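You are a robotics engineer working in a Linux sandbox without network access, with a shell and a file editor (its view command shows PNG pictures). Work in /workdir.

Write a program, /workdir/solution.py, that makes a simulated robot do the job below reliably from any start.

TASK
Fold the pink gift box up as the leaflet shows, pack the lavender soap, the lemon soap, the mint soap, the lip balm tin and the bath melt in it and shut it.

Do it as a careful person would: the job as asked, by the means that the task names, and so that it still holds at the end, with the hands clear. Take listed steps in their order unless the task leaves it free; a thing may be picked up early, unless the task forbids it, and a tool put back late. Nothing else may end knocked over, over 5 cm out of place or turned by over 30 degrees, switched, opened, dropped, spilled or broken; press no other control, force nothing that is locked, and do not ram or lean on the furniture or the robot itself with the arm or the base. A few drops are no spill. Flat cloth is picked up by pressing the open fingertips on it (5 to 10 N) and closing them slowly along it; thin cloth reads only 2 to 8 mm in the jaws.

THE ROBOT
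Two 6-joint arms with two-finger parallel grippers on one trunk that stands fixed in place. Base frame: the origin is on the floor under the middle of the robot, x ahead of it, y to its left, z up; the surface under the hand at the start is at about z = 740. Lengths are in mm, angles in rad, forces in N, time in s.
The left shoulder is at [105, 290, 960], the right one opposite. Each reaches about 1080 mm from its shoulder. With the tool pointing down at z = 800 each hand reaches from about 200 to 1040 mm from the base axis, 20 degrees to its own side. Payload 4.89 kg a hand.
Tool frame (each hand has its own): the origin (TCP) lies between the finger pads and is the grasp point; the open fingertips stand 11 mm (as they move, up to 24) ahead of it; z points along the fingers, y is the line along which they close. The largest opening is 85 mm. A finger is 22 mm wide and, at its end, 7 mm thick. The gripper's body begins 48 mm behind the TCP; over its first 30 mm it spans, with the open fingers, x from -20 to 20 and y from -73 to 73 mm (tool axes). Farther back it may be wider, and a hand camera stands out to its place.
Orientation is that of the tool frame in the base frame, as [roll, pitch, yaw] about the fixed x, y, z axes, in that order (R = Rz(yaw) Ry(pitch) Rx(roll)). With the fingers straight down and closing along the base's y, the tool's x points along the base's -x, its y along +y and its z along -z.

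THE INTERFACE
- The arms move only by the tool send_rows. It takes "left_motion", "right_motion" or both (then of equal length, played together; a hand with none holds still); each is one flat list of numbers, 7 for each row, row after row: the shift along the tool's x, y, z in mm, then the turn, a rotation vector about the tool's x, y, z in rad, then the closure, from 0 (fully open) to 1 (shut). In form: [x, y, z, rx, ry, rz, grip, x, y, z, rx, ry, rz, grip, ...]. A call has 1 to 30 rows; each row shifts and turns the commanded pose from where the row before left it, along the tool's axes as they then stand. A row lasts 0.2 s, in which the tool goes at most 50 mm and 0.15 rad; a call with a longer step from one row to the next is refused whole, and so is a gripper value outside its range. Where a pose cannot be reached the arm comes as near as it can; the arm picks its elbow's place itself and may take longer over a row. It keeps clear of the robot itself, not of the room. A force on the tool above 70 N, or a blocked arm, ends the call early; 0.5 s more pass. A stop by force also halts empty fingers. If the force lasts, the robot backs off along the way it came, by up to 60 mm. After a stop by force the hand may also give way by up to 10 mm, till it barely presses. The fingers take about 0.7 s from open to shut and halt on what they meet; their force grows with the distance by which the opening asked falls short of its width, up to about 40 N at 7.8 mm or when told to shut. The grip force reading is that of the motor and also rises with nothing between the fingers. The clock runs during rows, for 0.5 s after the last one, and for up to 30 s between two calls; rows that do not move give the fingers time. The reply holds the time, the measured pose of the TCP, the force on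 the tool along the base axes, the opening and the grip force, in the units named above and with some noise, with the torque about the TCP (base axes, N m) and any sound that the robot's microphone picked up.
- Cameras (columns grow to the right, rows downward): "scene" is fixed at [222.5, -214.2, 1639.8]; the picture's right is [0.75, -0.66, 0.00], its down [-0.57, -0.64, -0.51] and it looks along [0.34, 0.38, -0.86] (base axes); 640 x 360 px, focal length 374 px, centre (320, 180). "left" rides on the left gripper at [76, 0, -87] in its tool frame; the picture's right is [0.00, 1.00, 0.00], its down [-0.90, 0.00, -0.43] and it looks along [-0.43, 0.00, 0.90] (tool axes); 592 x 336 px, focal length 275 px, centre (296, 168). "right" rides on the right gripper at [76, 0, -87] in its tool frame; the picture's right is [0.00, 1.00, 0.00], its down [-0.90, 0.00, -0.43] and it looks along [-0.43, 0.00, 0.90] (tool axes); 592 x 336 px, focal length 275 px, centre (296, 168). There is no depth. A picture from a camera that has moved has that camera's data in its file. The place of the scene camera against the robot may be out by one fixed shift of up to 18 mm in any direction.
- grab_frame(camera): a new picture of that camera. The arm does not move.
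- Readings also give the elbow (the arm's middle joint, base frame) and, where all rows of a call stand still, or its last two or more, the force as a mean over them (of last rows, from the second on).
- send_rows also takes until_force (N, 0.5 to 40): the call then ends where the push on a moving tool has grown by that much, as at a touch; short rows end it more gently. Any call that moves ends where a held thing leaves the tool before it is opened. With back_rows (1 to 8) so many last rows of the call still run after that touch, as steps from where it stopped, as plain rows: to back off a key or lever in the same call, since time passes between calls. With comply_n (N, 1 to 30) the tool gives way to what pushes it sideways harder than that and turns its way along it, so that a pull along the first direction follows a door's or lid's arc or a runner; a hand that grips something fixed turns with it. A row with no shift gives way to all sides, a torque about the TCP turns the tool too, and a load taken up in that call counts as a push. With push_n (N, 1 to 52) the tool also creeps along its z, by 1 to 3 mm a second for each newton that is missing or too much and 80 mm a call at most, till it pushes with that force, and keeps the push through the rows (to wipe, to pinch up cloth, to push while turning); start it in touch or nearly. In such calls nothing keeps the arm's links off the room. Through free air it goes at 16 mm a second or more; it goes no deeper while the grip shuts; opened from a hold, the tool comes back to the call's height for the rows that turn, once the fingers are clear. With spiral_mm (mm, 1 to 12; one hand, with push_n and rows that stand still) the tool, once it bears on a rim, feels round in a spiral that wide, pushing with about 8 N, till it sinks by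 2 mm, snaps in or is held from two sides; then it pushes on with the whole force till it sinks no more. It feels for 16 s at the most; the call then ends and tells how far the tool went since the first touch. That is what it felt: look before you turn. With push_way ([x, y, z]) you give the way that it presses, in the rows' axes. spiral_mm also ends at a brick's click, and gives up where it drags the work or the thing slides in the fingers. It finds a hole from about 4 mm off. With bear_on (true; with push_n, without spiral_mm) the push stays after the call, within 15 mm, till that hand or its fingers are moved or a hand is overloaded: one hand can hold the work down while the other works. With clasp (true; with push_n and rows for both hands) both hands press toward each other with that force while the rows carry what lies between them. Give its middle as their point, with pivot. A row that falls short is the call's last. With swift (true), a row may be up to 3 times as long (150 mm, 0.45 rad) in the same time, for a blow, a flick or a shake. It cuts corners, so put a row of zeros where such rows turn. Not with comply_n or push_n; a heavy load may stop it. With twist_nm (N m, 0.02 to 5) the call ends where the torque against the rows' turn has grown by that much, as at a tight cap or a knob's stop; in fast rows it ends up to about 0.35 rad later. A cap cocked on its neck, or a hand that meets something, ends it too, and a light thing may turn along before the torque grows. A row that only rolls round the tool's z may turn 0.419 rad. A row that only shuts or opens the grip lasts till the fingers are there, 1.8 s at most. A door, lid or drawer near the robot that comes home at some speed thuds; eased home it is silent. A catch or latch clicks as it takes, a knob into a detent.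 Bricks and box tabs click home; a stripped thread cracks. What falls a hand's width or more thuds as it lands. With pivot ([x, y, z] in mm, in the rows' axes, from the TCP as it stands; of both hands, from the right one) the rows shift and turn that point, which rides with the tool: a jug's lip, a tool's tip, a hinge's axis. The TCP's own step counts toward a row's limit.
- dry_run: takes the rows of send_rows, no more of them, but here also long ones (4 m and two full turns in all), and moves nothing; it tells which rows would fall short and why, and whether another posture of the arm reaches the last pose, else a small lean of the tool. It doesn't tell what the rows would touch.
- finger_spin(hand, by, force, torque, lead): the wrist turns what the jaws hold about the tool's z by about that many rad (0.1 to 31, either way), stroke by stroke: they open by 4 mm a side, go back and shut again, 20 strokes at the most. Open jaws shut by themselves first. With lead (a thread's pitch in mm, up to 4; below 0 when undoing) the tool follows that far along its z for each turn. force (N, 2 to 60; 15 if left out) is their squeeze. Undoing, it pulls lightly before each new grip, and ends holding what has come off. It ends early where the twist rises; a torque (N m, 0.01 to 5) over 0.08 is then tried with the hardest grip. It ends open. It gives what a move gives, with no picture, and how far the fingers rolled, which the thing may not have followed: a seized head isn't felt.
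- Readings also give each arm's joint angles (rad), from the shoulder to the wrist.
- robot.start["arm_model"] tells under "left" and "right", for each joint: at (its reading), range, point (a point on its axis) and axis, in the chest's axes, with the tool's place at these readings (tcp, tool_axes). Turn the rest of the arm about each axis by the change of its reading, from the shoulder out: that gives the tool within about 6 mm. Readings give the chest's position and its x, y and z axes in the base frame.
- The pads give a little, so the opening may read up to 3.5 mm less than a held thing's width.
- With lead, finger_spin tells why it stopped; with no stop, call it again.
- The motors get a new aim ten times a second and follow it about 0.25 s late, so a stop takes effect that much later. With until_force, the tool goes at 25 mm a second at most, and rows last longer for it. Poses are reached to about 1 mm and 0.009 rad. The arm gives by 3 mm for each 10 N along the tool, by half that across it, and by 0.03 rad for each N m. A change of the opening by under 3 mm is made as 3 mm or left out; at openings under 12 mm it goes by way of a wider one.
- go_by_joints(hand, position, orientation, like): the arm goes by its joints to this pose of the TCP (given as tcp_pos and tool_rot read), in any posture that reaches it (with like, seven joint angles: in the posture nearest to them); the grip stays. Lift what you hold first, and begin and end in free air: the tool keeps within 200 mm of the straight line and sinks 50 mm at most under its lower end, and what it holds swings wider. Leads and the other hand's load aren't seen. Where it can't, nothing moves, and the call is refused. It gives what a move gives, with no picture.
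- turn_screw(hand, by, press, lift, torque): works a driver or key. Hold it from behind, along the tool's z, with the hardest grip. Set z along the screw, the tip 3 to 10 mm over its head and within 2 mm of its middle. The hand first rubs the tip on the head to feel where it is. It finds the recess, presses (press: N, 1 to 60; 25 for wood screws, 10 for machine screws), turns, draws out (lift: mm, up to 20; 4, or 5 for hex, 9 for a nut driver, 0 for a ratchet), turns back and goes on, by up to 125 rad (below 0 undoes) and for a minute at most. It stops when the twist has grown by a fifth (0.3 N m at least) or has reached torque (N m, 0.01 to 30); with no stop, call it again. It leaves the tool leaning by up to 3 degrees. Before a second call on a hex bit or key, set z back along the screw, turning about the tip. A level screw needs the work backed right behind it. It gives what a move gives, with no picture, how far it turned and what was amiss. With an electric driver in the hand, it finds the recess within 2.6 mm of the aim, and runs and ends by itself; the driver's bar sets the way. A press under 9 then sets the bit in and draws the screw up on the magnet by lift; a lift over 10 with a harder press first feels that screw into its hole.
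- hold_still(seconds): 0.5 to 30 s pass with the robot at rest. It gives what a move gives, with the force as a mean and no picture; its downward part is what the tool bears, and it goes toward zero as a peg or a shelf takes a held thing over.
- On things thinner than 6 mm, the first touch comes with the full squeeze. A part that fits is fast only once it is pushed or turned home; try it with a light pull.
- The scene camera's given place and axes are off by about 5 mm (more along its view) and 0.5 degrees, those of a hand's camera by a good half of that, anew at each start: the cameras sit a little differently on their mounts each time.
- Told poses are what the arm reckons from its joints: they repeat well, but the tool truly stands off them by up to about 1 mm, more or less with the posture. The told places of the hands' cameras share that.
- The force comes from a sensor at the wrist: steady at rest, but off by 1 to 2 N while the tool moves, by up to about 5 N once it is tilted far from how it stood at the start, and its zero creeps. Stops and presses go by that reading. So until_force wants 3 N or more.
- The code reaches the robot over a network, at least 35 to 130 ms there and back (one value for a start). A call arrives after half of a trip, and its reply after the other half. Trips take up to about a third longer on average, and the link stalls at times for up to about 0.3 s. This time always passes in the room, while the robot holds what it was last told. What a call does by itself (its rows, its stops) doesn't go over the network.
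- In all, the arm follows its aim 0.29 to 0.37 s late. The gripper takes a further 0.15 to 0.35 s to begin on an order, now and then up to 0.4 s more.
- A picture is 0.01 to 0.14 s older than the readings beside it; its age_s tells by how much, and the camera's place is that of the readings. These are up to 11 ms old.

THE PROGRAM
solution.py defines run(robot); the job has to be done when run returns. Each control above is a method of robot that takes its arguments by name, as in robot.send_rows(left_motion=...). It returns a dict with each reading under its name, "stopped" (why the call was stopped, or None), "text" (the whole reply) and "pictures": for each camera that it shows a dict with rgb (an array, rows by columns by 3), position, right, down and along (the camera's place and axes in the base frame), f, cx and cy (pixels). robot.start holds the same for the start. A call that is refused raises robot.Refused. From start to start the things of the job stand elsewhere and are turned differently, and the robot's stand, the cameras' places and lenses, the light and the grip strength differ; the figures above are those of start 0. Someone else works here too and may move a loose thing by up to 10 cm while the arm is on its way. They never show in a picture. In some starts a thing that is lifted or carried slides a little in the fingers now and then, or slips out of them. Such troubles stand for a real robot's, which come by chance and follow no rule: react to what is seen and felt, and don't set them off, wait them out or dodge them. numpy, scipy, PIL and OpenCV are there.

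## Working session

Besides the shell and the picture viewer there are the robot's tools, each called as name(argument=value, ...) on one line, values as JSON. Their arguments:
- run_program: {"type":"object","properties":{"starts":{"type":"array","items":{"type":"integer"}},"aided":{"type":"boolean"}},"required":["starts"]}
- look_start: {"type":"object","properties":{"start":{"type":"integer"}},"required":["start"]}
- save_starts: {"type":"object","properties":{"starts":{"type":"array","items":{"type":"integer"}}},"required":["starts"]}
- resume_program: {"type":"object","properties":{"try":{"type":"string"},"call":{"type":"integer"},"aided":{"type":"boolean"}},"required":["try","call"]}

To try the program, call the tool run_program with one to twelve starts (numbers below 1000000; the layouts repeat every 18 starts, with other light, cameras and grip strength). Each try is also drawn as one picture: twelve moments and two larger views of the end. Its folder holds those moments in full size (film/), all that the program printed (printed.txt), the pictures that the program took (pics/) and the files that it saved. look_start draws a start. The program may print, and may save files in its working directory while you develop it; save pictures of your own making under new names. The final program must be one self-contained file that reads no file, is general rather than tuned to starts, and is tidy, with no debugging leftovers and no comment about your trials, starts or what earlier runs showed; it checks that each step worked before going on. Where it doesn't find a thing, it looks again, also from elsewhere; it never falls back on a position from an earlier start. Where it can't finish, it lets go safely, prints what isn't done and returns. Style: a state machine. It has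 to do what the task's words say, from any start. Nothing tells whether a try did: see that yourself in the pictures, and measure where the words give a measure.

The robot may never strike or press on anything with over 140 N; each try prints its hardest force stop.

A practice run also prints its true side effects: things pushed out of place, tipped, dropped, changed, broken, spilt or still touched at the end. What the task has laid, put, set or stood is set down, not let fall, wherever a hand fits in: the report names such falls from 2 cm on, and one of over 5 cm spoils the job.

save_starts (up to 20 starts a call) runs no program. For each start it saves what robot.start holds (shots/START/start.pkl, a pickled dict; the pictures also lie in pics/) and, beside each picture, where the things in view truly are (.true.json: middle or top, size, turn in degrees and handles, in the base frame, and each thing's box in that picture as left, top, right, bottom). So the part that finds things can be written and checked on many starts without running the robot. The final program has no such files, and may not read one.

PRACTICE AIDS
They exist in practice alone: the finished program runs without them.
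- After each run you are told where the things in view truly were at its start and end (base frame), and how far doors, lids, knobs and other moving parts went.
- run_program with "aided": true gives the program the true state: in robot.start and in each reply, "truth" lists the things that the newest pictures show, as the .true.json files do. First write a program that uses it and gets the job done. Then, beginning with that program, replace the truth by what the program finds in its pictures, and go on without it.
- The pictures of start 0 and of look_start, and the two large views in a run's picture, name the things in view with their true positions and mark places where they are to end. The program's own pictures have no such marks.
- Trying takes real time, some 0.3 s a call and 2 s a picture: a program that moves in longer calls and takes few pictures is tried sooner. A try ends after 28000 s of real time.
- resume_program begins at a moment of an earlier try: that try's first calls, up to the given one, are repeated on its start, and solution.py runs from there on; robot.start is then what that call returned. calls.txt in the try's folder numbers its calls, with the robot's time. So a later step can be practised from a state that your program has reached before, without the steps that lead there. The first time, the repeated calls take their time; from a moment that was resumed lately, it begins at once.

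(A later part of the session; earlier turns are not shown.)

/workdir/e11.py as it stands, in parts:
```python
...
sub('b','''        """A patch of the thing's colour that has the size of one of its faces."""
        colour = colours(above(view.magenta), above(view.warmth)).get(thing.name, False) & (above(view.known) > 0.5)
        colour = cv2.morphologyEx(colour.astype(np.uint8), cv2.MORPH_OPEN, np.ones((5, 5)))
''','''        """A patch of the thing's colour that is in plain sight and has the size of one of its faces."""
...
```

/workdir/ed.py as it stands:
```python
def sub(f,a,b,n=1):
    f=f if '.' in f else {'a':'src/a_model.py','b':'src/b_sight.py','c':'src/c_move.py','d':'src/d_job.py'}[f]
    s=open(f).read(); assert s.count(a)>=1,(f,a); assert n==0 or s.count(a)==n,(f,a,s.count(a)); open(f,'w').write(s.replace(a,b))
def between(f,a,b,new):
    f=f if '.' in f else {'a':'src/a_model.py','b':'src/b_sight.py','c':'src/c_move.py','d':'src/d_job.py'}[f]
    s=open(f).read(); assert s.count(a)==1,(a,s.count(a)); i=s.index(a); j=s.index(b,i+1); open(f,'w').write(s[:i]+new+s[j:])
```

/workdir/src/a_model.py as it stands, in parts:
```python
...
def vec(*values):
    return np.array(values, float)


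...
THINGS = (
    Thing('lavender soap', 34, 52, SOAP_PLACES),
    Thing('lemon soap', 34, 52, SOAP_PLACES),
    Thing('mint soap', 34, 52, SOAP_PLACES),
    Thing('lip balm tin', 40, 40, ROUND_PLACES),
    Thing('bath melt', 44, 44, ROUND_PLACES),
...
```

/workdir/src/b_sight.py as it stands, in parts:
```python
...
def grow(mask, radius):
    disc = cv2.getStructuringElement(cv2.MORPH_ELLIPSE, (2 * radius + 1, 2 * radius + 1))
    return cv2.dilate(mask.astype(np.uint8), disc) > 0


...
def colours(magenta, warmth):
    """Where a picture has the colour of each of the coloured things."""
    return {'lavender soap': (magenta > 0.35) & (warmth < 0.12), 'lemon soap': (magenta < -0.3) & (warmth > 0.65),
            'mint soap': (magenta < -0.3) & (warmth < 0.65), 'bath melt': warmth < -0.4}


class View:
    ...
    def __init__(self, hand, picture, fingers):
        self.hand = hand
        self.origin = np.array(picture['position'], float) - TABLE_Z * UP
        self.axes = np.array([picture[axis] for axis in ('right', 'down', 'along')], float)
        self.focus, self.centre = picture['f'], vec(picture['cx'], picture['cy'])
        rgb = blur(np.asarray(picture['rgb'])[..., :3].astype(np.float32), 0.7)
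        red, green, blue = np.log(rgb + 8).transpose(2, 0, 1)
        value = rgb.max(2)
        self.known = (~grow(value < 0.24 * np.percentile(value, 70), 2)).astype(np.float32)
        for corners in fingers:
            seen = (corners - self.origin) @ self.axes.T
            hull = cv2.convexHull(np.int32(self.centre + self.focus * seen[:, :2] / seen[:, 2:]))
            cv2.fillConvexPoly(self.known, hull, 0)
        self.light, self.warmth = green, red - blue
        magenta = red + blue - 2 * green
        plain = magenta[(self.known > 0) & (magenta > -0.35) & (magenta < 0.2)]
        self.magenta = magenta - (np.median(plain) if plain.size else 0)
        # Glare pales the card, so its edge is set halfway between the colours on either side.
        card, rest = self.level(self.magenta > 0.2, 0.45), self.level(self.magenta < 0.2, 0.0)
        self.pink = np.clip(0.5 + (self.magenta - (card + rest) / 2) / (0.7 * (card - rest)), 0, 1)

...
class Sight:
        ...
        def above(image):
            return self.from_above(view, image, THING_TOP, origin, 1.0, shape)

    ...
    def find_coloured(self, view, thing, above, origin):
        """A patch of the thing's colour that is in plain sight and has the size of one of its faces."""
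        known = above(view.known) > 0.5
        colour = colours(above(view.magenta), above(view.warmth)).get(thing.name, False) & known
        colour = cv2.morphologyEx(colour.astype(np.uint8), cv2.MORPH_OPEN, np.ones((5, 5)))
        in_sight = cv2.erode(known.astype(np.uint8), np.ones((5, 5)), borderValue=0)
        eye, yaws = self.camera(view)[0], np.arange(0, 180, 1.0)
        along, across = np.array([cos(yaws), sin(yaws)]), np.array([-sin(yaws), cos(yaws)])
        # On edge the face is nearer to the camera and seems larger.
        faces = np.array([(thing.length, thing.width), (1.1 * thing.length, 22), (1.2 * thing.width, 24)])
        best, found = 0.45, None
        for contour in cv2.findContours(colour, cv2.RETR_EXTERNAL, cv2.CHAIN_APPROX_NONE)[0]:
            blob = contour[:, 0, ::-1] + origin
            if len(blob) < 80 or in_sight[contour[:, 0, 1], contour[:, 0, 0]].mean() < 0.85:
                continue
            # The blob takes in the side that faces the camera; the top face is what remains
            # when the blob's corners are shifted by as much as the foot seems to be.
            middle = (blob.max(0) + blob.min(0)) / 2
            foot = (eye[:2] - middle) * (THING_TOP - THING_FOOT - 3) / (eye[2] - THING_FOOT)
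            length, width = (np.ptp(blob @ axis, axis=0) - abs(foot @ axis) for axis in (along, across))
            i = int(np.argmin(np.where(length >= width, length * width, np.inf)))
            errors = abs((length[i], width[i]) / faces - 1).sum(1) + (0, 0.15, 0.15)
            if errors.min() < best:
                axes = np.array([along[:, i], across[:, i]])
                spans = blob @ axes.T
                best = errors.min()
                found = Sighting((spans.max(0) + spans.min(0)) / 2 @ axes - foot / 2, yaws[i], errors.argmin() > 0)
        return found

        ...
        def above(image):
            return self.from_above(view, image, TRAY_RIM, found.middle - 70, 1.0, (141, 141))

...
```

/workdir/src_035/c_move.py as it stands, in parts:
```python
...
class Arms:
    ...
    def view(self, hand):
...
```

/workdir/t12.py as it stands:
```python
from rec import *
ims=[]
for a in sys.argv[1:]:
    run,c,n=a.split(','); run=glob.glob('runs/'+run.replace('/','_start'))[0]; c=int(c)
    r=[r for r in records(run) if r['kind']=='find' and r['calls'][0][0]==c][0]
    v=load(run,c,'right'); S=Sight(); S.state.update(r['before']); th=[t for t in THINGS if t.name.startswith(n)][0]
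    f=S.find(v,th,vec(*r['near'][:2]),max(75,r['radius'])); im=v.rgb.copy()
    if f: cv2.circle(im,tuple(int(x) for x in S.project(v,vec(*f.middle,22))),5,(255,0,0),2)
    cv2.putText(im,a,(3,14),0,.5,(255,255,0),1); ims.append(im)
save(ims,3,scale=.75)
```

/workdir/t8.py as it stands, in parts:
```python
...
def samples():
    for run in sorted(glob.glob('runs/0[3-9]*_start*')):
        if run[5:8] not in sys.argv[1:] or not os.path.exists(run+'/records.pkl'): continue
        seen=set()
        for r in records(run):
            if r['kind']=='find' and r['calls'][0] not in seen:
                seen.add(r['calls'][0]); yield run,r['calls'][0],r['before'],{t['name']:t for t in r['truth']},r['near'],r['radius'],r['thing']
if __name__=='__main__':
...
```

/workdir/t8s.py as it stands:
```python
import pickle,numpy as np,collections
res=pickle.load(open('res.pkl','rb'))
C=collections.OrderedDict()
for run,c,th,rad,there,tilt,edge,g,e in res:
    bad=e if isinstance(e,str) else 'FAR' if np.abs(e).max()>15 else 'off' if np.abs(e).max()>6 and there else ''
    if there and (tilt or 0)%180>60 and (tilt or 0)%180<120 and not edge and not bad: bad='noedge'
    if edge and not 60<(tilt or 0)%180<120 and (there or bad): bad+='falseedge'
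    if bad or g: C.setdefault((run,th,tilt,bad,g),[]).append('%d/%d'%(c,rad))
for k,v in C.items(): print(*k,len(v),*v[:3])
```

View /workdir/v/a.png

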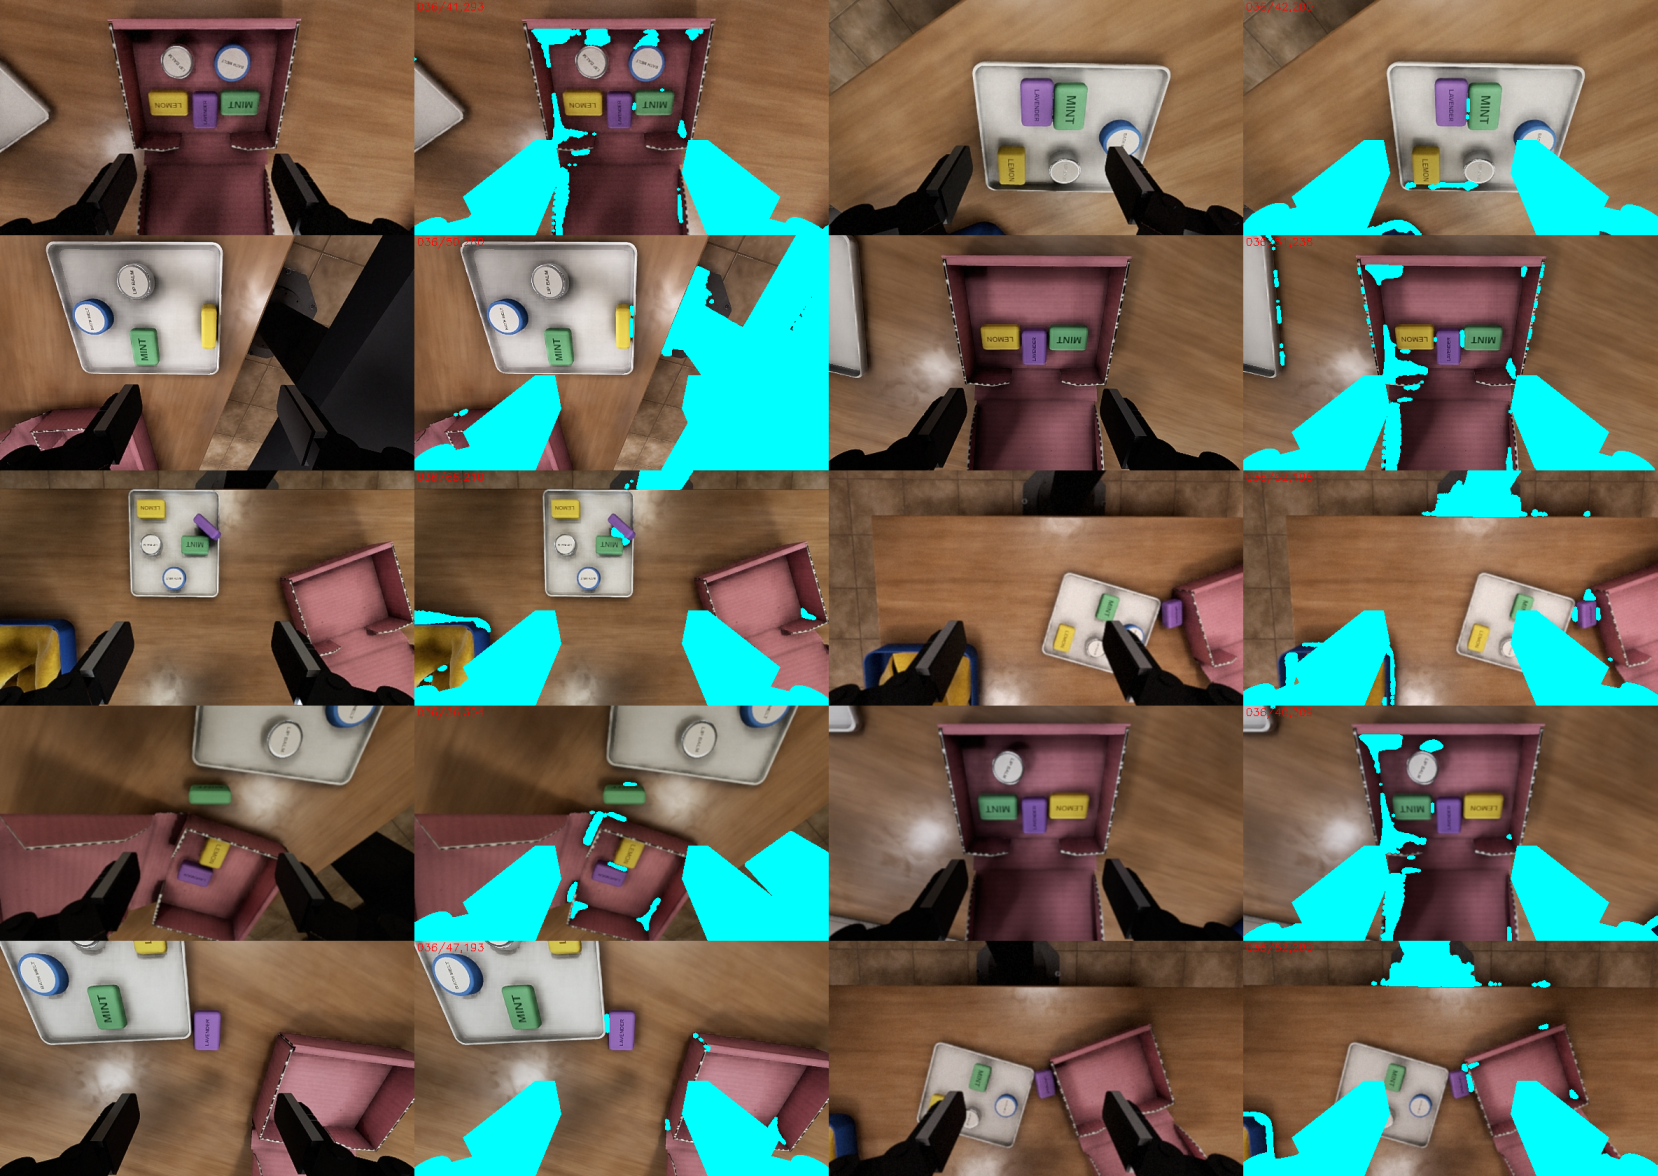

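```bash
cd /workdir && cat > e13.py <<'EOF'
from ed import *
sub('b','''        self.light, self.warmth = green, red - blue
''','''        self.in_sight = (~grow(~grow(self.known, 14), 14)).astype(np.float32)  # small shadows hide nothing
        self.light, self.warmth = green, red - blue
''')
sub('b','''        known = above(view.known) > 0.5
        colour = colours(above(view.magenta), above(view.warmth)).get(thing.name, False) & known
''','''        colour = colours(above(view.magenta), above(view.warmth)).get(thing.name, False) & (above(view.known) > 0.5)
''')
sub('b','''cv2.erode(known.astype(np.uint8), np.ones((5, 5)), borderValue=0)''','''cv2.erode(above(view.in_sight), np.ones((5, 5)), borderValue=0)''')
sub('t8.py','''            if r['kind']=='find' and r['calls'][0] not in seen:
                seen.add(r['calls'][0]); yield''','''            key=r['kind']=='find' and (tuple(np.round(vec(*r['near'][:2])/4)),r['radius'],tuple(sorted((t['name'],*t['centre']) for t in r['truth'] if t['name'] in [x.name for x in THINGS])))
            if key and r['calls'][0] not in seen and key not in seen:
                seen|={key,r['calls'][0]}; yield''')
EOF
python3 e13.py; time python3 t8.py 035 036; python3 t8s.py | cut -c1-100
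```

```text
733 1953
035_start18 mint 88 off  1 259/300
035_start18 mint 88  GRIP w0 0.0 None 2 277/40 296/40
035_start18 mint 90 off  2 309/300 359/300
035_start18 mint 90 noedge  3 314/300 346/40 415/40
035_start18 mint 90  GRIP w0 0.0 None 2 327/40 396/40
035_start22 lip  0 FAR  1 176/40
035_start22 lemo 0 falseedge  3 224/300 242/300 260/300
035_start22 lemo 0 NONE  1 262/300
035_start25 lave 23 off  1 193/40
035_start29 lave 0  GRIP w52 0.6 None 4 204/40 278/40 315/40
035_start29 lave 0  GRIP w52 0.7 None 3 241/40 389/40 426/40
035_start30 lemo 0 falseedge  1 197/300
035_start34 lave 0  GRIP w52 1.8 lemo 1 201/40
035_start34 lave 0  GRIP w52 2.0 lemo 1 219/40
035_start34 lave 0  GRIP w52 1.9 lemo 1 255/40
035_start34 lave 0  GRIP w52 1.7 lemo 1 273/40
035_start34 lave 0  GRIP w52 0.5 None 1 296/40
035_start34 lip  0 off  4 384/300 387/110 390/40
035_start34 bath 0 NONE  1 399/14
035_start34 lip  73 noedge  1 456/300
035_start34 lip  73 NONE  2 459/110 479/110
035_start35 lave 143  GRIP w52 2.4 lemo 1 217/40
035_start35 lave 146  GRIP w52 2.4 mint 1 235/40
035_start35 lemo 0 NONE  2 308/300 328/300
035_start48 lave 76 off  1 194/300
035_start48 lave 76  GRIP w0 0.0 None 1 200/40
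035_start48 lave 76 noedge  3 205/110 222/110 274/110
035_start48 lave 76 off GRIP w0 0.0 None 3 208/40 225/40 277/40
035_start48 lave 77 noedge  1 240/110
035_start48 lave 77  GRIP w0 0.0 None 1 243/40
035_start48 lave 78 noedge  1 257/110
035_start48 lave 78 off GRIP w52 0.7 None 1 260/40
035_start48 lave 89 off GRIP w0 0.0 None 1 295/40
035_start48 lave 87 off GRIP w0 0.0 None 1 313/40
036_start36 lemo 16 off  1 235/300
036_start36 lemo 16  GRIP w52 0.5 None 1 241/40
036_start36 lemo 18 off  1 256/300
036_start36 lemo 18  GRIP w52 0.5 None 1 262/40
036_start36 mint 90  GRIP w52 2.0 None 1 387/40
036_start40 lemo 12  GRIP w34 2.0 mint 1 210/40
036_start40 mint 0  GRIP w52 0.6 None 1 220/40
036_start40 mint 0 NONE  2 276/300 318/300
036_start42 lave 0  GRIP w52 0.7 None 1 200/40
036_start45 lemo 0 NONE  1 181/110
036_start45 mint 0 off  2 214/300 237/300
036_start45 mint 0 NONE  3 217/110 240/110 263/110
036_start45 mint 0 offfalseedge  3 220/40 243/40 266/40
036_start45 bath 0  GRIP w44 1.5 lip  2 342/40 408/40
036_start45 bath 0  GRIP w44 1.6 lip  1 430/40
036_start49 mint 0  GRIP w52 0.4 None 1 530/40
036_start50 lave 0  GRIP w52 0.6 None 1 202/40
036_start50 lemo 90 NONE  1 256/300
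036_start50 lemo 90  GRIP w0 0.0 None 1 266/40
036_start66 lave 81 off  3 191/300 214/300 216/300
036_start66 lave 81 noedge  1 194/110
036_start66 lave 81 noedge GRIP w52 0.7 None 1 197/40
036_start66 lave 81 off GRIP w0 0.0 None 1 390/40
036_start66 lave 80 off  2 430/300 432/300
real	5m5.962s
user	8m16.845s
sys	1m38.556s
```

```bash
cd /workdir && awk '/== PACK/{p=1} p' runs/036_start45/log.txt | grep -vE "views_from|r300|r110| park|let_go" | cut -c1-130 | sed -n '8,150p'
```

```text
#190 456s set_down r (0.3 36.6 6.4) F(0 0 1) w34/20
#191 459s set_down r (0.2 36.6 75.3) F(-0 0 0) w39/0
  TRACK #193 ok=1 a=0.92 cpu 0.3 err (-1.5 1.6 0.0) wt=80/85 lfe=83/90 rfe=84/90 
== PACK after #193
  FIND #202 lemon soap r40 err(-0.9 -0.4 1.0)  
  GRIP lemon soap at (369.1 -139.4) spin 289 w34 lean 0 d0.3 
#204 476s pick r (297.6 -183.5 43.7) F(0 0 0) w45/0
#205 478s pick r (297.6 -182.9 7.4) F(-0 0 0) w45/0
#206 480s pick r (297.4 -183.2 6.6) F(0 1 0) w34/20
#207 482s put r (185.3 -79.4 43.6) F(0 0 -0) w45/0
Setback while packing the things: DEV DROP of lemon soap.
  TRACK #211 ok=1 a=0.81 cpu 0.6 err (0.4 0.2 0.2) lfe=83/90 
== PACK after #211
  FIND #220 lemon soap r40 err(-3.3 5.4 0.0)  TILT 30 z25
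  GRIP lemon soap at (412.7 -72.6) spin 286 w34 lean 0 d0.2 
#222 505s pick r (249.2 -118.7 43.3) F(-0 0 0) w45/0
#223 508s pick r (248.8 -118.5 7.0) F(-0 0 0) w45/0
#224 509s pick r (248.7 -118.5 6.0) F(0 0 1) w34/19
#225 512s put r (47.1 20.9 74.9) F(0 0 -0) w34/20
#226 515s set_down r (47.1 21.4 22.2) F(0 0 0) w34/20 stopped in row 2 (right hand): the force on the tool changed by as much as w
Setback while packing the things: something is in the way of the lemon soap.
#227 516s put_back r (47.2 21.1 75.3) F(-0 1 -1) w34/19
#228 519s put_back r (250.7 -118.7 75.8) F(-0 1 -0) w34/19
#229 522s set_down r (250.3 -117.7 7.7) F(-0 0 0) w34/20
#230 525s set_down r (250.3 -118.5 76.6) F(-0 -0 -0) w39/0
  TRACK #234 ok=1 a=0.80 cpu 0.6 err (0.2 0.6 0.2) wt=80/85 lfe=83/90 
== PACK after #234
  FIND #243 lemon soap r40 err(-3.4 4.9 0.0)  TILT 29 z24
  GRIP lemon soap at (412.6 -76.1) spin 286 w34 lean 0 d0.2 
#245 548s pick r (253.0 -119.9 43.8) F(-0 1 1) w45/0
#246 550s pick r (253.4 -120.2 6.4) F(0 -0 1) w45/0
#247 553s pick r (253.4 -120.2 6.4) F(-0 -0 1) w34/20
#248 556s put r (48.0 21.7 74.4) F(0 0 -0) w34/19
#249 559s set_down r (47.9 22.3 22.6) F(-0 0 -0) w34/20 stopped in row 2 (right hand): the force on the tool changed by as much as
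Setback while packing the things: something is in the way of the lemon soap.
#250 560s put_back r (48.3 22.0 75.7) F(-0 1 -0) w34/20
#251 563s put_back r (253.8 -119.7 75.1) F(-0 1 -0) w34/20
#252 567s set_down r (253.5 -119.0 6.5) F(-0 0 0) w34/20
#253 570s set_down r (254.4 -120.3 75.2) F(-0 0 0) w39/0
  TRACK #257 ok=1 a=0.80 cpu 0.6 err (0.3 0.4 0.3) wt=80/85 lfe=83/90 
== PACK after #257
  FIND #266 lemon soap r40 err(-3.1 4.2 0.0)  TILT 28 z24
  GRIP lemon soap at (411.9 -77.8) spin 286 w34 lean 0 d0.2 
#268 593s pick r (254.7 -121.4 44.0) F(0 0 1) w45/0
#269 595s pick r (254.5 -121.7 6.9) F(-0 -0 0) w45/0
#270 597s pick r (254.5 -121.7 7.1) F(-1 0 0) w34/20
#271 600s put r (47.1 20.8 75.2) F(0 -0 -0) w34/20
#272 604s set_down r (47.9 21.3 6.4) F(-0 0 0) w34/19
#273 606s set_down r (47.5 21.4 75.2) F(-0 0 -0) w39/0
  TRACK #275 ok=1 a=0.93 cpu 0.3 err (-1.6 1.2 0.0) wt=80/85 lfe=83/90 rfe=84/90 
== PACK after #275
  FIND #284 mint soap r40 err(-1.8 -0.3 0.0)  
  GRIP mint soap at (400.2 -42.3) spin 284 w34 lean 0 d0.0 
#286 625s pick r (216.4 -120.1 44.5) F(-0 0 0) w45/0
#287 627s pick r (216.3 -120.2 7.0) F(-0 0 0) w45/0
#288 629s pick r (216.2 -120.3 7.2) F(-0 0 1) w34/20
#289 632s put r (-50.3 21.9 75.7) F(-0 -0 -0) w34/20
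#290 635s set_down r (-50.4 22.3 6.4) F(-0 0 0) w34/20
#291 638s set_down r (-49.8 21.9 75.9) F(-0 0 -0) w39/0
  TRACK #293 ok=1 a=0.93 cpu 0.3 err (-1.5 1.4 0.0) wt=80/85 lfe=83/90 rfe=84/90 
== PACK after #293
  FIND #302 lip balm tin r40 err(3.0 0.5 0.0)  
  GRIP lip balm tin at (438.0 -124.5) spin 130 w40 lean 0 d0.0 
#304 655s pick r (306.8 -113.0 44.8) F(-0 0 1) w51/0
#305 657s pick r (306.7 -113.2 7.5) F(-0 0 1) w51/0
#306 659s pick r (306.7 -113.2 7.6) F(-0 0 1) w39/18
#307 663s put r (30.4 -29.9 76.3) F(0 0 -0) w39/20
#308 667s set_down r (30.5 -30.1 6.8) F(-1 0 0) w39/20
#309 669s set_down r (30.6 -30.4 76.1) F(-0 -0 -0) w45/0
  TRACK #311 ok=1 a=0.92 cpu 0.4 err (-1.6 1.4 0.1) wt=80/85 lfe=83/90 rfe=84/90 
== PACK after #311
  FIND #320 bath melt r40 err(0.6 2.0 0.0)  
  GRIP bath melt at (479.6 -57.0) spin 180 w44 lean 0 d0.0 
#322 685s pick r (257.2 -51.1 44.7) F(-0 0 0) w55/0
#323 687s pick r (257.0 -50.8 8.2) F(-0 0 1) w55/0
#324 689s pick r (257.0 -50.8 8.3) F(-0 0 0) w43/20
#325 692s put r (-35.7 -30.4 76.1) F(0 0 0) w55/0
Setback while packing the things: DEV DROP of bath melt.
  TRACK #329 ok=1 a=0.81 cpu 0.6 err (0.4 -0.1 0.2) lfe=83/90 
== PACK after #329
  FIND #342 bath melt r40 err(2.2 1.2 0.0)  
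  GRIP bath melt at (402.2 208.2) spin 170 w44 lean 0 d1.5 lip balm tin
#344 721s pick r (-16.9 -31.5 43.1) F(-0 0 0) w55/0
#345 724s pick r (-17.4 -31.5 16.7) F(-0 -0 1) w55/1 stopped in row 1 (right hand): the force on the tool changed by as much as wa
#346 724s pick r (-17.4 -31.7 21.6) F(-0 0 0) w55/0
#347 726s pick r (-17.4 -31.7 21.6) F(-0 0 -0) w39/0
Setback while packing the things: the bath melt is not in the fingers.
  TRACK #351 ok=1 a=0.80 cpu 0.6 err (0.7 0.6 0.3) wt=80/85 lfe=83/90 rfe=84/90 
== PACK after #351
  FIND #364 bath melt r40 err(0.1 1.2 0.0)  
  GRIP bath melt at (400.1 208.2) spin 230 w44 lean 0 d1.8 lip balm tin
#366 757s pick r (-16.6 -34.6 43.5) F(-0 0 0) w55/0
#367 759s pick r (-17.0 -34.2 16.8) F(-1 -0 1) w55/0 stopped in row 1 (right hand): the force on the tool changed by as much as wa
#368 760s pick r (-17.1 -34.4 21.6) F(-0 0 -0) w55/0
#369 762s pick r (-17.1 -34.4 21.7) F(0 0 -0) w39/0
Setback while packing the things: the bath melt is not in the fingers.
  TRACK #373 ok=1 a=0.80 cpu 0.7 err (0.4 0.3 0.2) wt=80/85 lfe=83/90 
== PACK after #373
  FIND #386 bath melt r40 err(0.7 1.9 0.0)  
  GRIP bath melt at (400.7 208.9) spin 200 w44 lean 0 d2.1 lip balm tin
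#388 791s pick r (-17.3 -32.9 43.1) F(-0 0 0) w55/0
#389 793s pick r (-17.4 -32.5 16.5) F(0 0 1) w55/0 stopped in row 1 (right hand): the force on the tool changed by as much as was 
#390 794s pick r (-17.5 -32.7 21.6) F(-0 1 -0) w55/0
#391 796s pick r (-17.4 -32.6 21.6) F(-0 0 -0) w39/0
Setback while packing the things: the bath melt is not in the fingers.
  TRACK #395 ok=1 a=0.80 cpu 0.7 err (0.4 0.3 0.2) wt=80/85 lfe=83/90 rfe=84/90 
== PACK after #395
  FIND #408 bath melt r40 err(1.9 1.3 0.0)  
  GRIP bath melt at (401.9 208.3) spin 170 w44 lean 0 d1.5 lip balm tin
#410 825s pick r (-17.3 -33.4 44.0) F(-0 0 0) w55/0
#411 827s pick r (-17.8 -32.9 16.4) F(0 -0 2) w55/1 stopped in row 1 (right hand): the force on the tool changed by as much as was
#412 828s pick r (-17.8 -33.1 21.4) F(0 0 -0) w55/0
#413 830s pick r (-17.8 -33.1 21.5) F(-0 0 -0) w39/0
Setback while packing the things: the bath melt is not in the fingers.
  TRACK #417 ok=1 a=0.81 cpu 0.6 err (0.4 0.5 0.2) wt=80/85 
== PACK after #417
  FIND #430 bath melt r40 err(-0.2 1.5 0.0)  
  GRIP bath melt at (399.8 208.5) spin 230 w44 lean 0 d1.8 lip balm tin
#432 861s pick r (-18.9 -35.1 43.5) F(-0 0 0) w55/0
#433 863s pick r (-19.0 -34.6 16.8) F(0 0 0) w55/0 stopped in row 1 (right hand): the force on the tool changed by as much as was 
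#434 864s pick r (-18.8 -35.0 21.5) F(-0 -0 -0) w55/0
#435 866s pick r (-18.8 -35.0 21.5) F(-0 0 0) w39/0
Setback while packing the things: the bath melt is not in the fingers.
  TRACK #439 ok=1 a=0.79 cpu 0.6 err (0.4 0.0 0.2) wt=80/85 lfe=83/90 
== PACK after #439
  FIND #452 bath melt r40 err(1.7 1.5 0.0)  
  GRIP bath melt at (401.7 208.5) spin 180 w0 lean 0 d3.5 
#454 894s push_over r (-43.5 -23.4 74.1) F(-0 0 0) w0/24
#455 897s push_over r (-43.6 -23.5 25.5) F(0 0 1) w0/24
#456 900s push_over r (2.8 -40.5 25.3) F(-1 0 1) w0/25
Setback while packing the things: the bath melt did not lie flat and had to be pushed over.
  TRACK #460 ok=1 a=0.80 cpu 0.7 err (0.5 0.6 0.2) wt=80/85 lfe=83/90 rfe=84/90 
== PACK after #460
  FIND #473 bath melt r40 err(0.8 1.4 0.0)  
  GRIP bath melt at (400.8 208.4) spin 200 w44 lean 0 d2.1 lip balm tin
#475 930s pick r (-18.1 -34.6 45.4) F(-0 0 0) w55/0
#476 932s pick r (-18.7 -34.1 16.5) F(-0 0 1) w55/0 stopped in row 1 (right hand): the force on the tool changed by as much as was
#477 933s pick r (-18.7 -34.1 21.6) F(-0 1 -0) w55/0
#478 936s pick r (-18.7 -34.1 21.7) F(-0 0 -0) w39/0
Setback while packing the things: the bath melt is not in the fingers.
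  TRACK #482 ok=1 a=0.80 cpu 0.6 err (0.3 0.1 0.2) wt=80/85 lfe=83/90 
== PACK after #482
  FIND #495 bath melt r40 err(2.4 1.1 0.0)  
```

```bash
cd /workdir && awk '/FIND #495/{p=1} p' runs/036_start45/log.txt | grep -vE "views_from|r300|r110| park|let_go" | cut -c1-150 | head -60; echo; for s in 36 49 50 40; do echo "--- $s"; awk '/== PACK/{p=1} /nowhere/{exit} p' runs/036_start$s/log.txt | grep -E "GRIP|Setback|TILT.*|push_over" | grep -vE "r300|r110" | cut -c1-110; done
```

```text
  FIND #495 bath melt r40 err(2.4 1.1 0.0)  
  GRIP bath melt at (402.4 208.1) spin 170 w44 lean 0 d1.5 lip balm tin
#497 965s pick r (-16.6 -32.6 42.7) F(-0 0 0) w55/0
#498 967s pick r (-17.4 -32.2 16.3) F(0 0 2) w55/0 stopped in row 1 (right hand): the force on the tool changed by as much as was asked; the commanded
#499 968s pick r (-17.0 -32.4 21.4) F(0 0 -0) w55/0
#500 970s pick r (-17.1 -32.4 21.5) F(0 0 0) w39/0
Setback while packing the things: the bath melt is not in the fingers.
  TRACK #504 ok=1 a=0.80 cpu 0.5 err (0.7 0.3 0.3) wt=80/85 lfe=83/90 
== PACK after #504
  FIND #517 bath melt r40 err(-0.2 1.2 0.0)  
  GRIP bath melt at (399.8 208.2) spin 230 w44 lean 0 d1.8 lip balm tin
#519 1001s pick r (-17.9 -33.7 43.1) F(0 1 0) w55/0
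#520 1003s pick r (-18.6 -33.1 16.6) F(-1 1 1) w55/0 stopped in row 1 (right hand): the force on the tool changed by as much as was asked; the command
#521 1004s pick r (-17.5 -33.8 21.5) F(0 1 -0) w55/0
#522 1006s pick r (-17.7 -33.5 21.8) F(0 0 0) w39/0
Setback while packing the things: the bath melt is not in the fingers.
  TRACK #526 ok=1 a=0.81 cpu 0.6 err (0.7 0.6 0.3) wt=80/85 lfe=83/90 
== PACK after #526
  FIND #539 bath melt r40 err(2.0 1.3 0.0)  
  GRIP bath melt at (402.0 208.3) spin 260 w44 lean 0 d4.8 
#541 1040s pick r (-17.4 -32.4 44.5) F(-0 0 0) w55/0
#542 1042s pick r (-17.5 -29.2 8.0) F(0 1 2) w55/0 x=436
#543 1044s pick r (-17.5 -29.6 7.4) F(0 0 1) w43/19
#544 1045s put r (-21.6 -28.0 75.2) F(-0 0 0) w39/0 stopped in row 5 (right hand): the held thing left the tool; the commanded pose is now the measure
Setback while packing the things: stopped in row 5 (right hand): the held thing left the tool.
  TRACK #548 ok=1 a=0.81 cpu 0.6 err (0.3 0.2 0.4) wt=80/85 
== PACK after #548
  FIND #561 bath melt r40 err(2.7 0.9 0.0)  
  GRIP bath melt at (406.7 207.9) spin 140 w44 lean 0 d4.6 
#563 1074s pick r (-15.4 -24.4 44.0) F(-0 1 0) w55/0
#564 1076s pick r (-15.8 -23.6 16.5) F(-0 -0 2) w55/0 stopped in row 1 (right hand): the force on the tool changed by as much as was asked; the comman
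#565 1077s pick r (-15.3 -24.4 21.5) F(-0 0 0) w55/0
#566 1079s pick r (-15.4 -24.5 21.6) F(-0 0 0) w39/0
Setback while packing the things: the bath melt is not in the fingers.
  TRACK #570 ok=1 a=0.82 cpu 0.6 err (0.5 0.3 0.5) wt=80/85 lfe=83/90 rfe=84/90 
== PACK after #570
  FIND #583 bath melt r40 err(0.9 1.4 0.0)  
  GRIP bath melt at (404.9 208.4) spin 180 w0 lean 0 d3.5 
#585 1110s push_over r (-43.4 -17.6 74.7) F(-0 0 0) w0/28
#586 1113s push_over r (-42.6 -17.1 25.9) F(-0 1 1) w0/27
#587 1116s push_over r (3.6 -34.4 26.2) F(-0 0 0) w0/27
Setback while packing the things: the bath melt did not lie flat and had to be pushed over.
  TRACK #591 ok=1 a=0.82 cpu 0.6 err (0.4 0.4 0.5) wt=80/85 lfe=83/90 rfe=84/90 
== PACK after #591
  FIND #604 bath melt r40 err(-1.6 -1.0 0.0)  
  GRIP bath melt at (402.4 206.0) spin 290 w44 lean 0 d5.3 
#606 1148s pick r (-15.1 -29.9 43.7) F(-0 1 0) w55/0
#607 1150s pick r (-14.9 -26.7 10.6) F(-0 1 8) w55/0 x=434 y=202
#608 1152s pick r (-14.9 -26.3 11.9) F(1 1 11) w42/18
#609 1156s put r (-32.0 -27.7 74.7) F(0 1 -0) w42/18
#610 1160s set_down r (-32.1 -27.7 11.9) F(-0 1 1) w42/18 stopped in row 2 (right hand): the force on the tool changed by as much as was asked; the co
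#611 1162s set_down r (-31.8 -27.7 75.2) F(0 1 -0) w50/0
  TRACK #613 ok=1 a=0.92 cpu 0.3 err (-1.7 1.8 -0.0) wt=80/85 lfe=83/90 rfe=84/90 
== PACK after #613
  TRACK #616 ok=1 a=0.83 cpu 0.5 err (0.4 0.4 0.3) wt=80/85 lfe=83/90 rfe=84/90 
== SHUT after #616
#617 1173s bring_lid_over l (-0.7 299.0 68.7) F(1 1 1) w85/0 r (25.1 -66.4 66.2) F(-0 -0 0) w0/25
#618 1176s bring_lid_over r (24.9 -66.1 57.2) F(0 -1 7) w0/24
#619 1178s bring_lid_over l (-0.9 106.9 128.1) F(-1 3 -0) w85/0 ld=7
#620 1180s bring_lid_over l (-0.3 44.1 73.5) F(-2 3 1) w85/0 bw=90 ld=44 lbe=90 rbe=90 yaw=-69

--- 36
  GRIP lavender soap at (618.4 -42.9) spin 303 w34 lean 0 d0.4 
Setback while packing the things: DEV DROP of lavender soap.
  GRIP lavender soap at (603.4 -30.3) spin 290 w34 lean 0 d0.2 
  GRIP lemon soap at (574.2 25.9) spin 302 w34 lean 0 d0.4 
Setback while packing the things: DEV DROP of lemon soap.
  FIND #241 lemon soap r40 err(-1.4 3.8 1.0)  TILT 16 z20
  GRIP lemon soap at (534.6 40.8) spin 209 w52 lean 0 d0.5 
Setback while packing the things: the fingers have closed on more than the lemon soap.
  FIND #262 lemon soap r40 err(-2.9 2.8 0.0)  TILT 18 z21
  GRIP lemon soap at (533.1 40.8) spin 301 w34 lean 0 d0.6 
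  GRIP mint soap at (564.6 -77.8) spin 302 w34 lean 0 d0.1 
Setback while packing the things: DEV DROP of mint soap.
--- 49
  GRIP lavender soap at (523.6 -92.3) spin 144 w34 lean 0 d0.3 
Setback while packing the things: DEV DROP of lavender soap.
  FIND #370 lavender soap r40 err(2.6 1.3 -1.0)  TILT 18 z18
  GRIP lavender soap at (508.6 -15.7) spin 188 w34 lean 0 d0.4 
Setback while packing the things: the fingers have closed on more than the lavender soap.
  FIND #392 lavender soap r40 err(0.4 1.2 -7.0)  TILT 18 z18
  GRIP lavender soap at (507.4 -14.8) spin 270 w52 lean 0 d0.7 
Setback while packing the things: the fingers have closed on more than the lavender soap.
  FIND #413 lavender soap r40 err(1.2 0.9 1.0)  TILT 19 z18
  GRIP lavender soap at (508.2 -12.1) spin 180 w34 lean 0 d0.2 
Setback while packing the things: the fingers have closed on more than the lavender soap.
  FIND #435 lavender soap r40 err(1.1 1.8 -2.0)  TILT 18 z18
  GRIP lavender soap at (508.1 -10.2) spin 266 w52 lean 0 d0.6 
Setback while packing the things: the lavender soap is not in the fingers.
  GRIP lavender soap at (578.8 0.8) spin 176 w34 lean 0 d0.1 
  GRIP lemon soap at (467.4 -44.1) spin 322 w34 lean 0 d0.2 
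Setback while packing the things: DEV DROP of lemon soap.
  GRIP lemon soap at (462.7 -31.0) spin 312 w34 lean 0 d0.3 
  GRIP mint soap at (491.4 -147.0) spin 323 w34 lean 0 d0.0 
Setback while packing the things: DEV DROP of mint soap.
  GRIP mint soap at (464.1 -73.2) spin 214 w52 lean 0 d0.4 
Setback while packing the things: the mint soap lay too close to something and had to be moved first.
  GRIP mint soap at (410.2 181.7) spin 291 w34 lean 0 d0.3 
  GRIP lip balm tin at (424.9 -97.6) spin 150 w40 lean 0 d0.0 
Setback while packing the things: DEV DROP of lip balm tin.
  GRIP lip balm tin at (429.8 -74.7) spin 160 w40 lean 0 d0.0 
  GRIP bath melt at (418.9 -173.2) spin 200 w44 lean 0 d0.0 
Setback while packing the things: DEV DROP of bath melt.
  GRIP bath melt at (426.7 -122.3) spin 180 w44 lean 0 d0.0 
--- 50
  GRIP lavender soap at (338.7 -40.4) spin 286 w34 lean 0 d0.3 
Setback while packing the things: DEV DROP of lavender soap.
  GRIP lavender soap at (358.3 -25.4) spin 190 w52 lean 0 d0.6 
Setback while packing the things: the lavender soap lay too close to something and had to be moved first.
  GRIP lavender soap at (408.1 226.5) spin 292 w34 lean 0 d0.2 
  GRIP lemon soap at (361.8 -123.7) spin 286 w34 lean 0 d0.3 
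Setback while packing the things: DEV DROP of lemon soap.
  FIND #266 lemon soap r40 err(-1.2 4.9 0.0) EDGE TILT 90 z21
  GRIP lemon soap at (369.8 -72.1) spin 276 w0 lean 0 d0.0 
#268 591s push_over r (238.7 -135.5 74.3) F(0 -1 0) w0/18
#269 594s push_over r (239.3 -135.5 25.8) F(-0 -1 0) w0/19
#270 597s push_over r (225.7 -183.8 25.6) F(0 -0 -0) w0/18
Setback while packing the things: the lemon soap did not lie flat and had to be pushed over.
--- 40
  GRIP lavender soap at (331.9 -141.4) spin 291 w34 lean 0 d0.2 
  GRIP lemon soap at (363.0 -217.9) spin 291 w34 lean 0 d0.2 
Setback while packing the things: stopped in row 8 (right hand): the held thing left the tool.
  FIND #210 lemon soap r40 err(1.6 3.2 -4.0)  TILT 12 z18
  GRIP lemon soap at (432.6 -84.8) spin 288 w34 lean 0 d2.0 mint soap
  GRIP mint soap at (396.6 -115.6) spin 200 w52 lean 0 d0.6 
Setback while packing the things: the mint soap lay too close to something and had to be moved first.
  GRIP mint soap at (439.2 197.9) spin 291 w34 lean 0 d0.3 
  FIND #262 lemon soap r40 err(-3.9 4.3 -1.0)  TILT 12 z18
  GRIP lemon soap at (427.1 -83.7) spin 291 w34 lean 0 d0.2 
Setback while packing the things: DEV DROP of lemon soap.
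  FIND #282 lemon soap r40 err(-1.2 0.9 -1.0)  TILT 17 z16
  GRIP lemon soap at (467.8 -17.1) spin 297 w34 lean 0 d0.2 
  GRIP lip balm tin at (430.9 -193.1) spin 140 w40 lean 0 d0.0 
Setback while packing the things: a thing is not in its place.
```

```bash
cd /workdir && ls runs/036_start45 | head -30 | tr '\n' ' '; echo; grep -H "put r.*left the tool" runs/0*/log.txt | cut -c1-110; echo; grep -H -B1 "DEV DROP" runs/036*/log.txt | grep " put r" | cut -c1-100
```

```text
calls.txt film film.png job_000.pkl job_008.pkl job_023.pkl job_048.pkl job_074.pkl job_088.pkl job_109.pkl job_131.pkl job_170.pkl job_175.pkl job_193.pkl job_211.pkl job_234.pkl job_257.pkl job_275.pkl job_293.pkl job_311.pkl job_329.pkl job_351.pkl job_373.pkl job_395.pkl job_417.pkl job_439.pkl job_460.pkl job_482.pkl job_504.pkl job_526.pkl 
runs/031_start16/log.txt:#183 438s put r (196.1 -68.4 42.5) F(1 -0 -0) w29/0 stopped in row 5 (right hand): th
runs/031_start4/log.txt:#218 505s put r (294.1 -144.1 41.5) F(1 0 -0) w35/0 stopped in row 4 (right hand): the
runs/031_start9/log.txt:#241 548s put r (163.7 -53.3 59.8) F(0 -0 0) w39/0 stopped in row 5 (right hand): the 
runs/032_start18/log.txt:#195 449s put r (229.2 48.7 44.8) F(1 -0 -0) w29/0 stopped in row 7 (right hand): the
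runs/036_start40/log.txt:#197 438s put r (179.9 -77.1 43.2) F(1 -1 -0) w29/0 stopped in row 8 (right hand): th
runs/036_start45/log.txt:#544 1045s put r (-21.6 -28.0 75.2) F(-0 0 0) w39/0 stopped in row 5 (right hand): th

runs/036_start36/log.txt-#188 440s put r (252.7 62.3 43.8) F(0 0 -0) w45/0
runs/036_start36/log.txt-#226 502s put r (134.8 21.2 74.5) F(1 0 0) w45/0
runs/036_start36/log.txt-#286 603s put r (43.0 21.5 75.8) F(0 -0 -0) w45/0
runs/036_start40/log.txt-#267 548s put r (163.5 -59.3 74.9) F(-0 -0 -1) w45/0
runs/036_start41/log.txt-#253 534s put r (264.3 35.3 43.9) F(-1 0 1) w55/0
runs/036_start42/log.txt-#182 409s put r (261.2 -136.8 45.2) F(2 -0 1) w45/0
runs/036_start45/log.txt-#207 482s put r (185.3 -79.4 43.6) F(0 0 -0) w45/0
runs/036_start45/log.txt-#325 692s put r (-35.7 -30.4 76.1) F(0 0 0) w55/0
runs/036_start46/log.txt-#198 443s put r (192.4 -63.4 44.1) F(0 0 1) w45/0
runs/036_start46/log.txt-#234 503s put r (133.9 -3.9 75.2) F(-0 1 0) w45/0
runs/036_start46/log.txt-#284 585s put r (193.9 -66.0 44.4) F(0 0 1) w51/0
runs/036_start46/log.txt-#322 658s put r (97.8 -46.3 72.9) F(0 0 0) w55/0
runs/036_start47/log.txt-#179 404s put r (165.4 -59.2 75.6) F(-0 -0 -0) w45/0
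runs/036_start49/log.txt-#355 784s put r (166.6 -6.5 44.4) F(1 -1 1) w45/0
runs/036_start49/log.txt-#479 990s put r (164.8 -43.1 43.9) F(0 -1 1) w45/0
runs/036_start49/log.txt-#517 1058s put r (165.0 -55.5 43.8) F(1 -1 1) w45/0
runs/036_start49/log.txt-#577 1161s put r (195.4 -76.0 43.6) F(1 -0 0) w51/0
runs/036_start49/log.txt-#613 1222s put r (192.5 -73.1 44.0) F(0 -0 1) w55/0
runs/036_start50/log.txt-#189 457s put r (179.2 -125.1 43.6) F(0 -1 -0) w45/0
runs/036_start50/log.txt-#249 561s put r (189.3 -83.6 43.5) F(0 -1 0) w45/0
runs/036_start51/log.txt-#215 488s put r (165.3 -16.7 44.3) F(0 0 0) w45/0
runs/036_start52/log.txt-#189 431s put r (55.4 4.1 75.2) F(1 0 -1) w45/0
runs/036_start66/log.txt-#180 430s put r (184.2 -166.4 44.3) F(-0 -0 0) w45/0
```

```bash
cd /workdir && awk '/FIND #370/{p=1} /FIND #46/{exit} p' runs/036_start49/log.txt | grep -E "pick|GRIP|Setback|let_go| put" | cut -c1-120; python3 t12.py 036/49,370,lav 036/49,392,lav 036/49,413,lav 036/49,435,lav 036/36,241,lem 036/45,220,lem 036/66,197,lav 036/52,200,lav 036/40,210,lem; echo; awk '/== TUCK/{p=1} /== BACK/{exit} p' runs/036_start49/log.txt | grep -vE "views_from|let_go" | cut -c1-170 | head -40
```

```text
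  GRIP lavender soap at (508.6 -15.7) spin 188 w34 lean 0 d0.4 
#372 810s pick r (186.0 6.4 43.7) F(0 -0 0) w45/0
#373 812s pick r (185.6 6.4 10.9) F(1 -1 2) w45/0 stopped in row 1 (right hand): the force on the tool changed by as muc
#374 813s pick r (185.7 6.4 12.9) F(0 -0 0) w45/0
#375 815s pick r (185.7 6.5 13.0) F(0 -0 0) w36/20
#376 817s pick r (186.4 6.5 13.3) F(1 -1 0) w45/0
#377 820s pick r (185.9 6.6 13.3) F(1 -0 0) w37/19
Setback while packing the things: the fingers have closed on more than the lavender soap.
#378 823s let_go l (-421.8 137.5 249.7) F(0 0 0) w85/0 r (185.7 6.5 200.0) F(1 -1 1) w47/0
  GRIP lavender soap at (507.4 -14.8) spin 270 w52 lean 0 d0.7 
#394 848s pick r (185.5 4.3 43.0) F(0 -1 1) w63/0
#395 850s pick r (185.3 4.8 7.2) F(1 -0 4) w64/1
#396 852s pick r (184.6 4.0 9.1) F(-1 -2 8) w55/20
#397 854s pick r (184.6 4.0 9.3) F(1 -0 0) w64/0
#398 857s pick r (185.5 4.0 9.8) F(0 -1 1) w55/20
Setback while packing the things: the fingers have closed on more than the lavender soap.
#399 860s let_go l (-422.7 137.2 249.8) F(0 1 0) w85/0 r (185.4 3.9 199.8) F(1 -1 1) w66/0
  GRIP lavender soap at (508.2 -12.1) spin 180 w34 lean 0 d0.2 
#415 881s pick r (182.4 7.2 44.2) F(0 -1 1) w45/0
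#416 884s pick r (182.4 7.4 10.9) F(0 -1 2) w45/0 stopped in row 1 (right hand): the force on the tool changed by as muc
#417 885s pick r (182.4 7.1 12.9) F(1 -1 1) w45/0
#418 887s pick r (182.3 7.2 13.0) F(1 -1 1) w37/20
#419 889s pick r (182.3 7.2 13.0) F(0 -1 0) w46/0
#420 891s pick r (182.3 7.3 13.1) F(0 -1 0) w37/19
Setback while packing the things: the fingers have closed on more than the lavender soap.
#421 894s let_go l (-421.6 137.0 249.5) F(0 0 0) w85/0 r (182.4 7.6 199.7) F(0 -1 1) w47/0
  GRIP lavender soap at (508.1 -10.2) spin 266 w52 lean 0 d0.6 
#437 919s pick r (180.5 7.3 43.0) F(0 -0 1) w63/0
#438 921s pick r (180.5 6.7 7.0) F(1 -0 4) w64/0
#439 923s pick r (179.7 6.3 9.8) F(-1 -3 10) w49/3
Setback while packing the things: the lavender soap is not in the fingers.
#440 927s let_go l (-422.3 136.9 250.1) F(1 0 0) w85/0 r (180.2 5.9 196.6) F(0 -0 0) w60/0
  GRIP lavender soap at (578.8 0.8) spin 176 w34 lean 0 d0.1 
#456 949s pick r (195.2 76.5 44.0) F(1 -1 0) w45/0
#457 951s pick r (195.3 76.7 6.1) F(1 -1 1) w45/0
#458 954s pick r (195.4 76.7 6.1) F(1 -0 1) w34/19
#459 957s put r (0.4 36.3 73.9) F(0 -1 0) w34/20

== TUCK after #87
#88 207s tuck r (31.1 -196.7 130.0) F(1 -1 0) w60/0 fw=37
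#89 212s hold l (2.7 44.3 7.8) F(-2 -5 33) w0/10
#90 213s hold l (2.8 44.3 7.8) F(-1 -1 32) w0/10
#91 220s roll_inner_wall r (30.0 -68.5 46.4) F(2 -1 5) w62/1 fw=90 wt=14 iw=71 rfe=90
#92 222s roll_inner_wall r (30.5 -58.6 29.8) F(1 -1 5) w45/1 wt=11 iw=109
#93 225s roll_inner_wall r (30.6 -61.5 25.3) F(2 -1 3) w33/2 wt=8 iw=127
#94 227s roll_inner_wall r (30.0 -65.2 19.4) F(1 -0 8) w25/5 wt=20 iw=130
#95 230s roll_inner_wall r (30.1 -68.7 19.2) F(-1 4 1) w18/9 wt=34
#96 233s roll_inner_wall l (-38.9 -72.9 80.9) F(-0 1 2) w0/16 iw=127
#97 235s roll_inner_wall r (30.2 -70.6 19.2) F(1 -0 0) w14/11 wt=45
#98 237s press_tabs_home l (-38.5 -73.5 63.7) F(0 1 2) w0/15
#99 238s press_tabs_home l (-38.5 -72.4 59.4) F(1 1 11) w0/16 wt=48 iw=124
#100 240s press_tabs_home l (-38.5 -71.9 58.2) F(-2 2 18) w0/16 wt=52
#101 241s press_tabs_home l (-37.9 -69.6 54.0) F(0 7 19) w0/16 wt=55 iw=121
#102 242s press_tabs_home l (-38.0 -68.1 52.2) F(1 9 24) w0/15
#103 243s press_tabs_home l (-37.9 -67.1 50.7) F(-1 11 31) w0/15 wt=70 iw=109
#104 245s press_tabs_home l (-38.0 -66.4 50.6) F(0 9 42) w0/15
#105 247s press_tabs_home r (29.6 -72.8 19.0) F(-1 -5 0) w10/20 x=469
#106 248s press_tabs_home l (-93.5 -22.4 106.6) F(0 1 2) w0/15 iw=112 x=471
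#107 250s press_tabs_home r (30.1 -62.2 89.2) F(0 0 -1) w22/2 fw=88 wt=51 iw=102 x=461 y=202
  TRACK #110 ok=0 a=0.19 cpu 0.8 err (-25.1 -7.8 -3.8) fw=69/50 wt=47/38 iw=88/74 
  TRACK #113 ok=1 a=0.83 cpu 0.8 err (-0.1 0.3 0.4) iw=90/74 
  TRACK #116 ok=1 a=0.89 cpu 0.7 err (0.4 2.2 0.4) 
Setback while tucking the inner wall in: the inner wall's tabs have not taken.
  TRACK #120 ok=1 a=0.87 cpu 0.7 err (0.6 2.1 0.3) 
== TUCK after #120
#121 276s tuck r (31.3 -197.8 128.9) F(1 -0 1) w60/0
#122 281s hold l (3.7 44.4 8.0) F(-3 -5 31) w0/10
#123 282s hold l (3.6 44.5 7.9) F(2 -1 30) w0/10
#124 288s roll_inner_wall r (30.1 -69.2 46.5) F(1 -2 4) w61/2 wt=43 iw=77
#125 291s roll_inner_wall r (30.2 -59.8 30.5) F(2 -3 6) w52/2 fw=90 wt=50 iw=69 lfe=90 rs=92 rfe=90
#126 293s roll_inner_wall r (30.4 -62.7 30.4) F(1 -3 6) w50/3 iw=76 lfe=97 rfe=97 x=521 stopped in row 4 (right hand): the held thing left the tool; the commanded pose is
#127 295s roll_inner_wall l (3.4 44.7 7.7) F(-2 5 30) w0/10 r (29.8 -63.7 24.7) F(2 -7 8) w52/5 wt=56
#128 297s roll_inner_wall r (30.1 -66.7 16.4) F(-0 -1 6) w55/2 iw=90 lfe=90 rfe=90
#129 298s roll_inner_wall r (29.8 -70.5 18.2) F(-0 0 5) w54/3 fw=86 iw=95
#130 302s roll_inner_wall l (-37.4 -76.9 80.7) F(0 1 2) w0/16
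#131 303s roll_inner_wall r (30.0 -72.3 20.3) F(1 0 5) w50/3 wt=53 iw=99
#132 305s press_tabs_home l (-37.5 -76.0 63.2) F(-1 0 1) w0/16
#133 306s press_tabs_home l (-37.4 -74.9 59.1) F(0 3 12) w0/16
```

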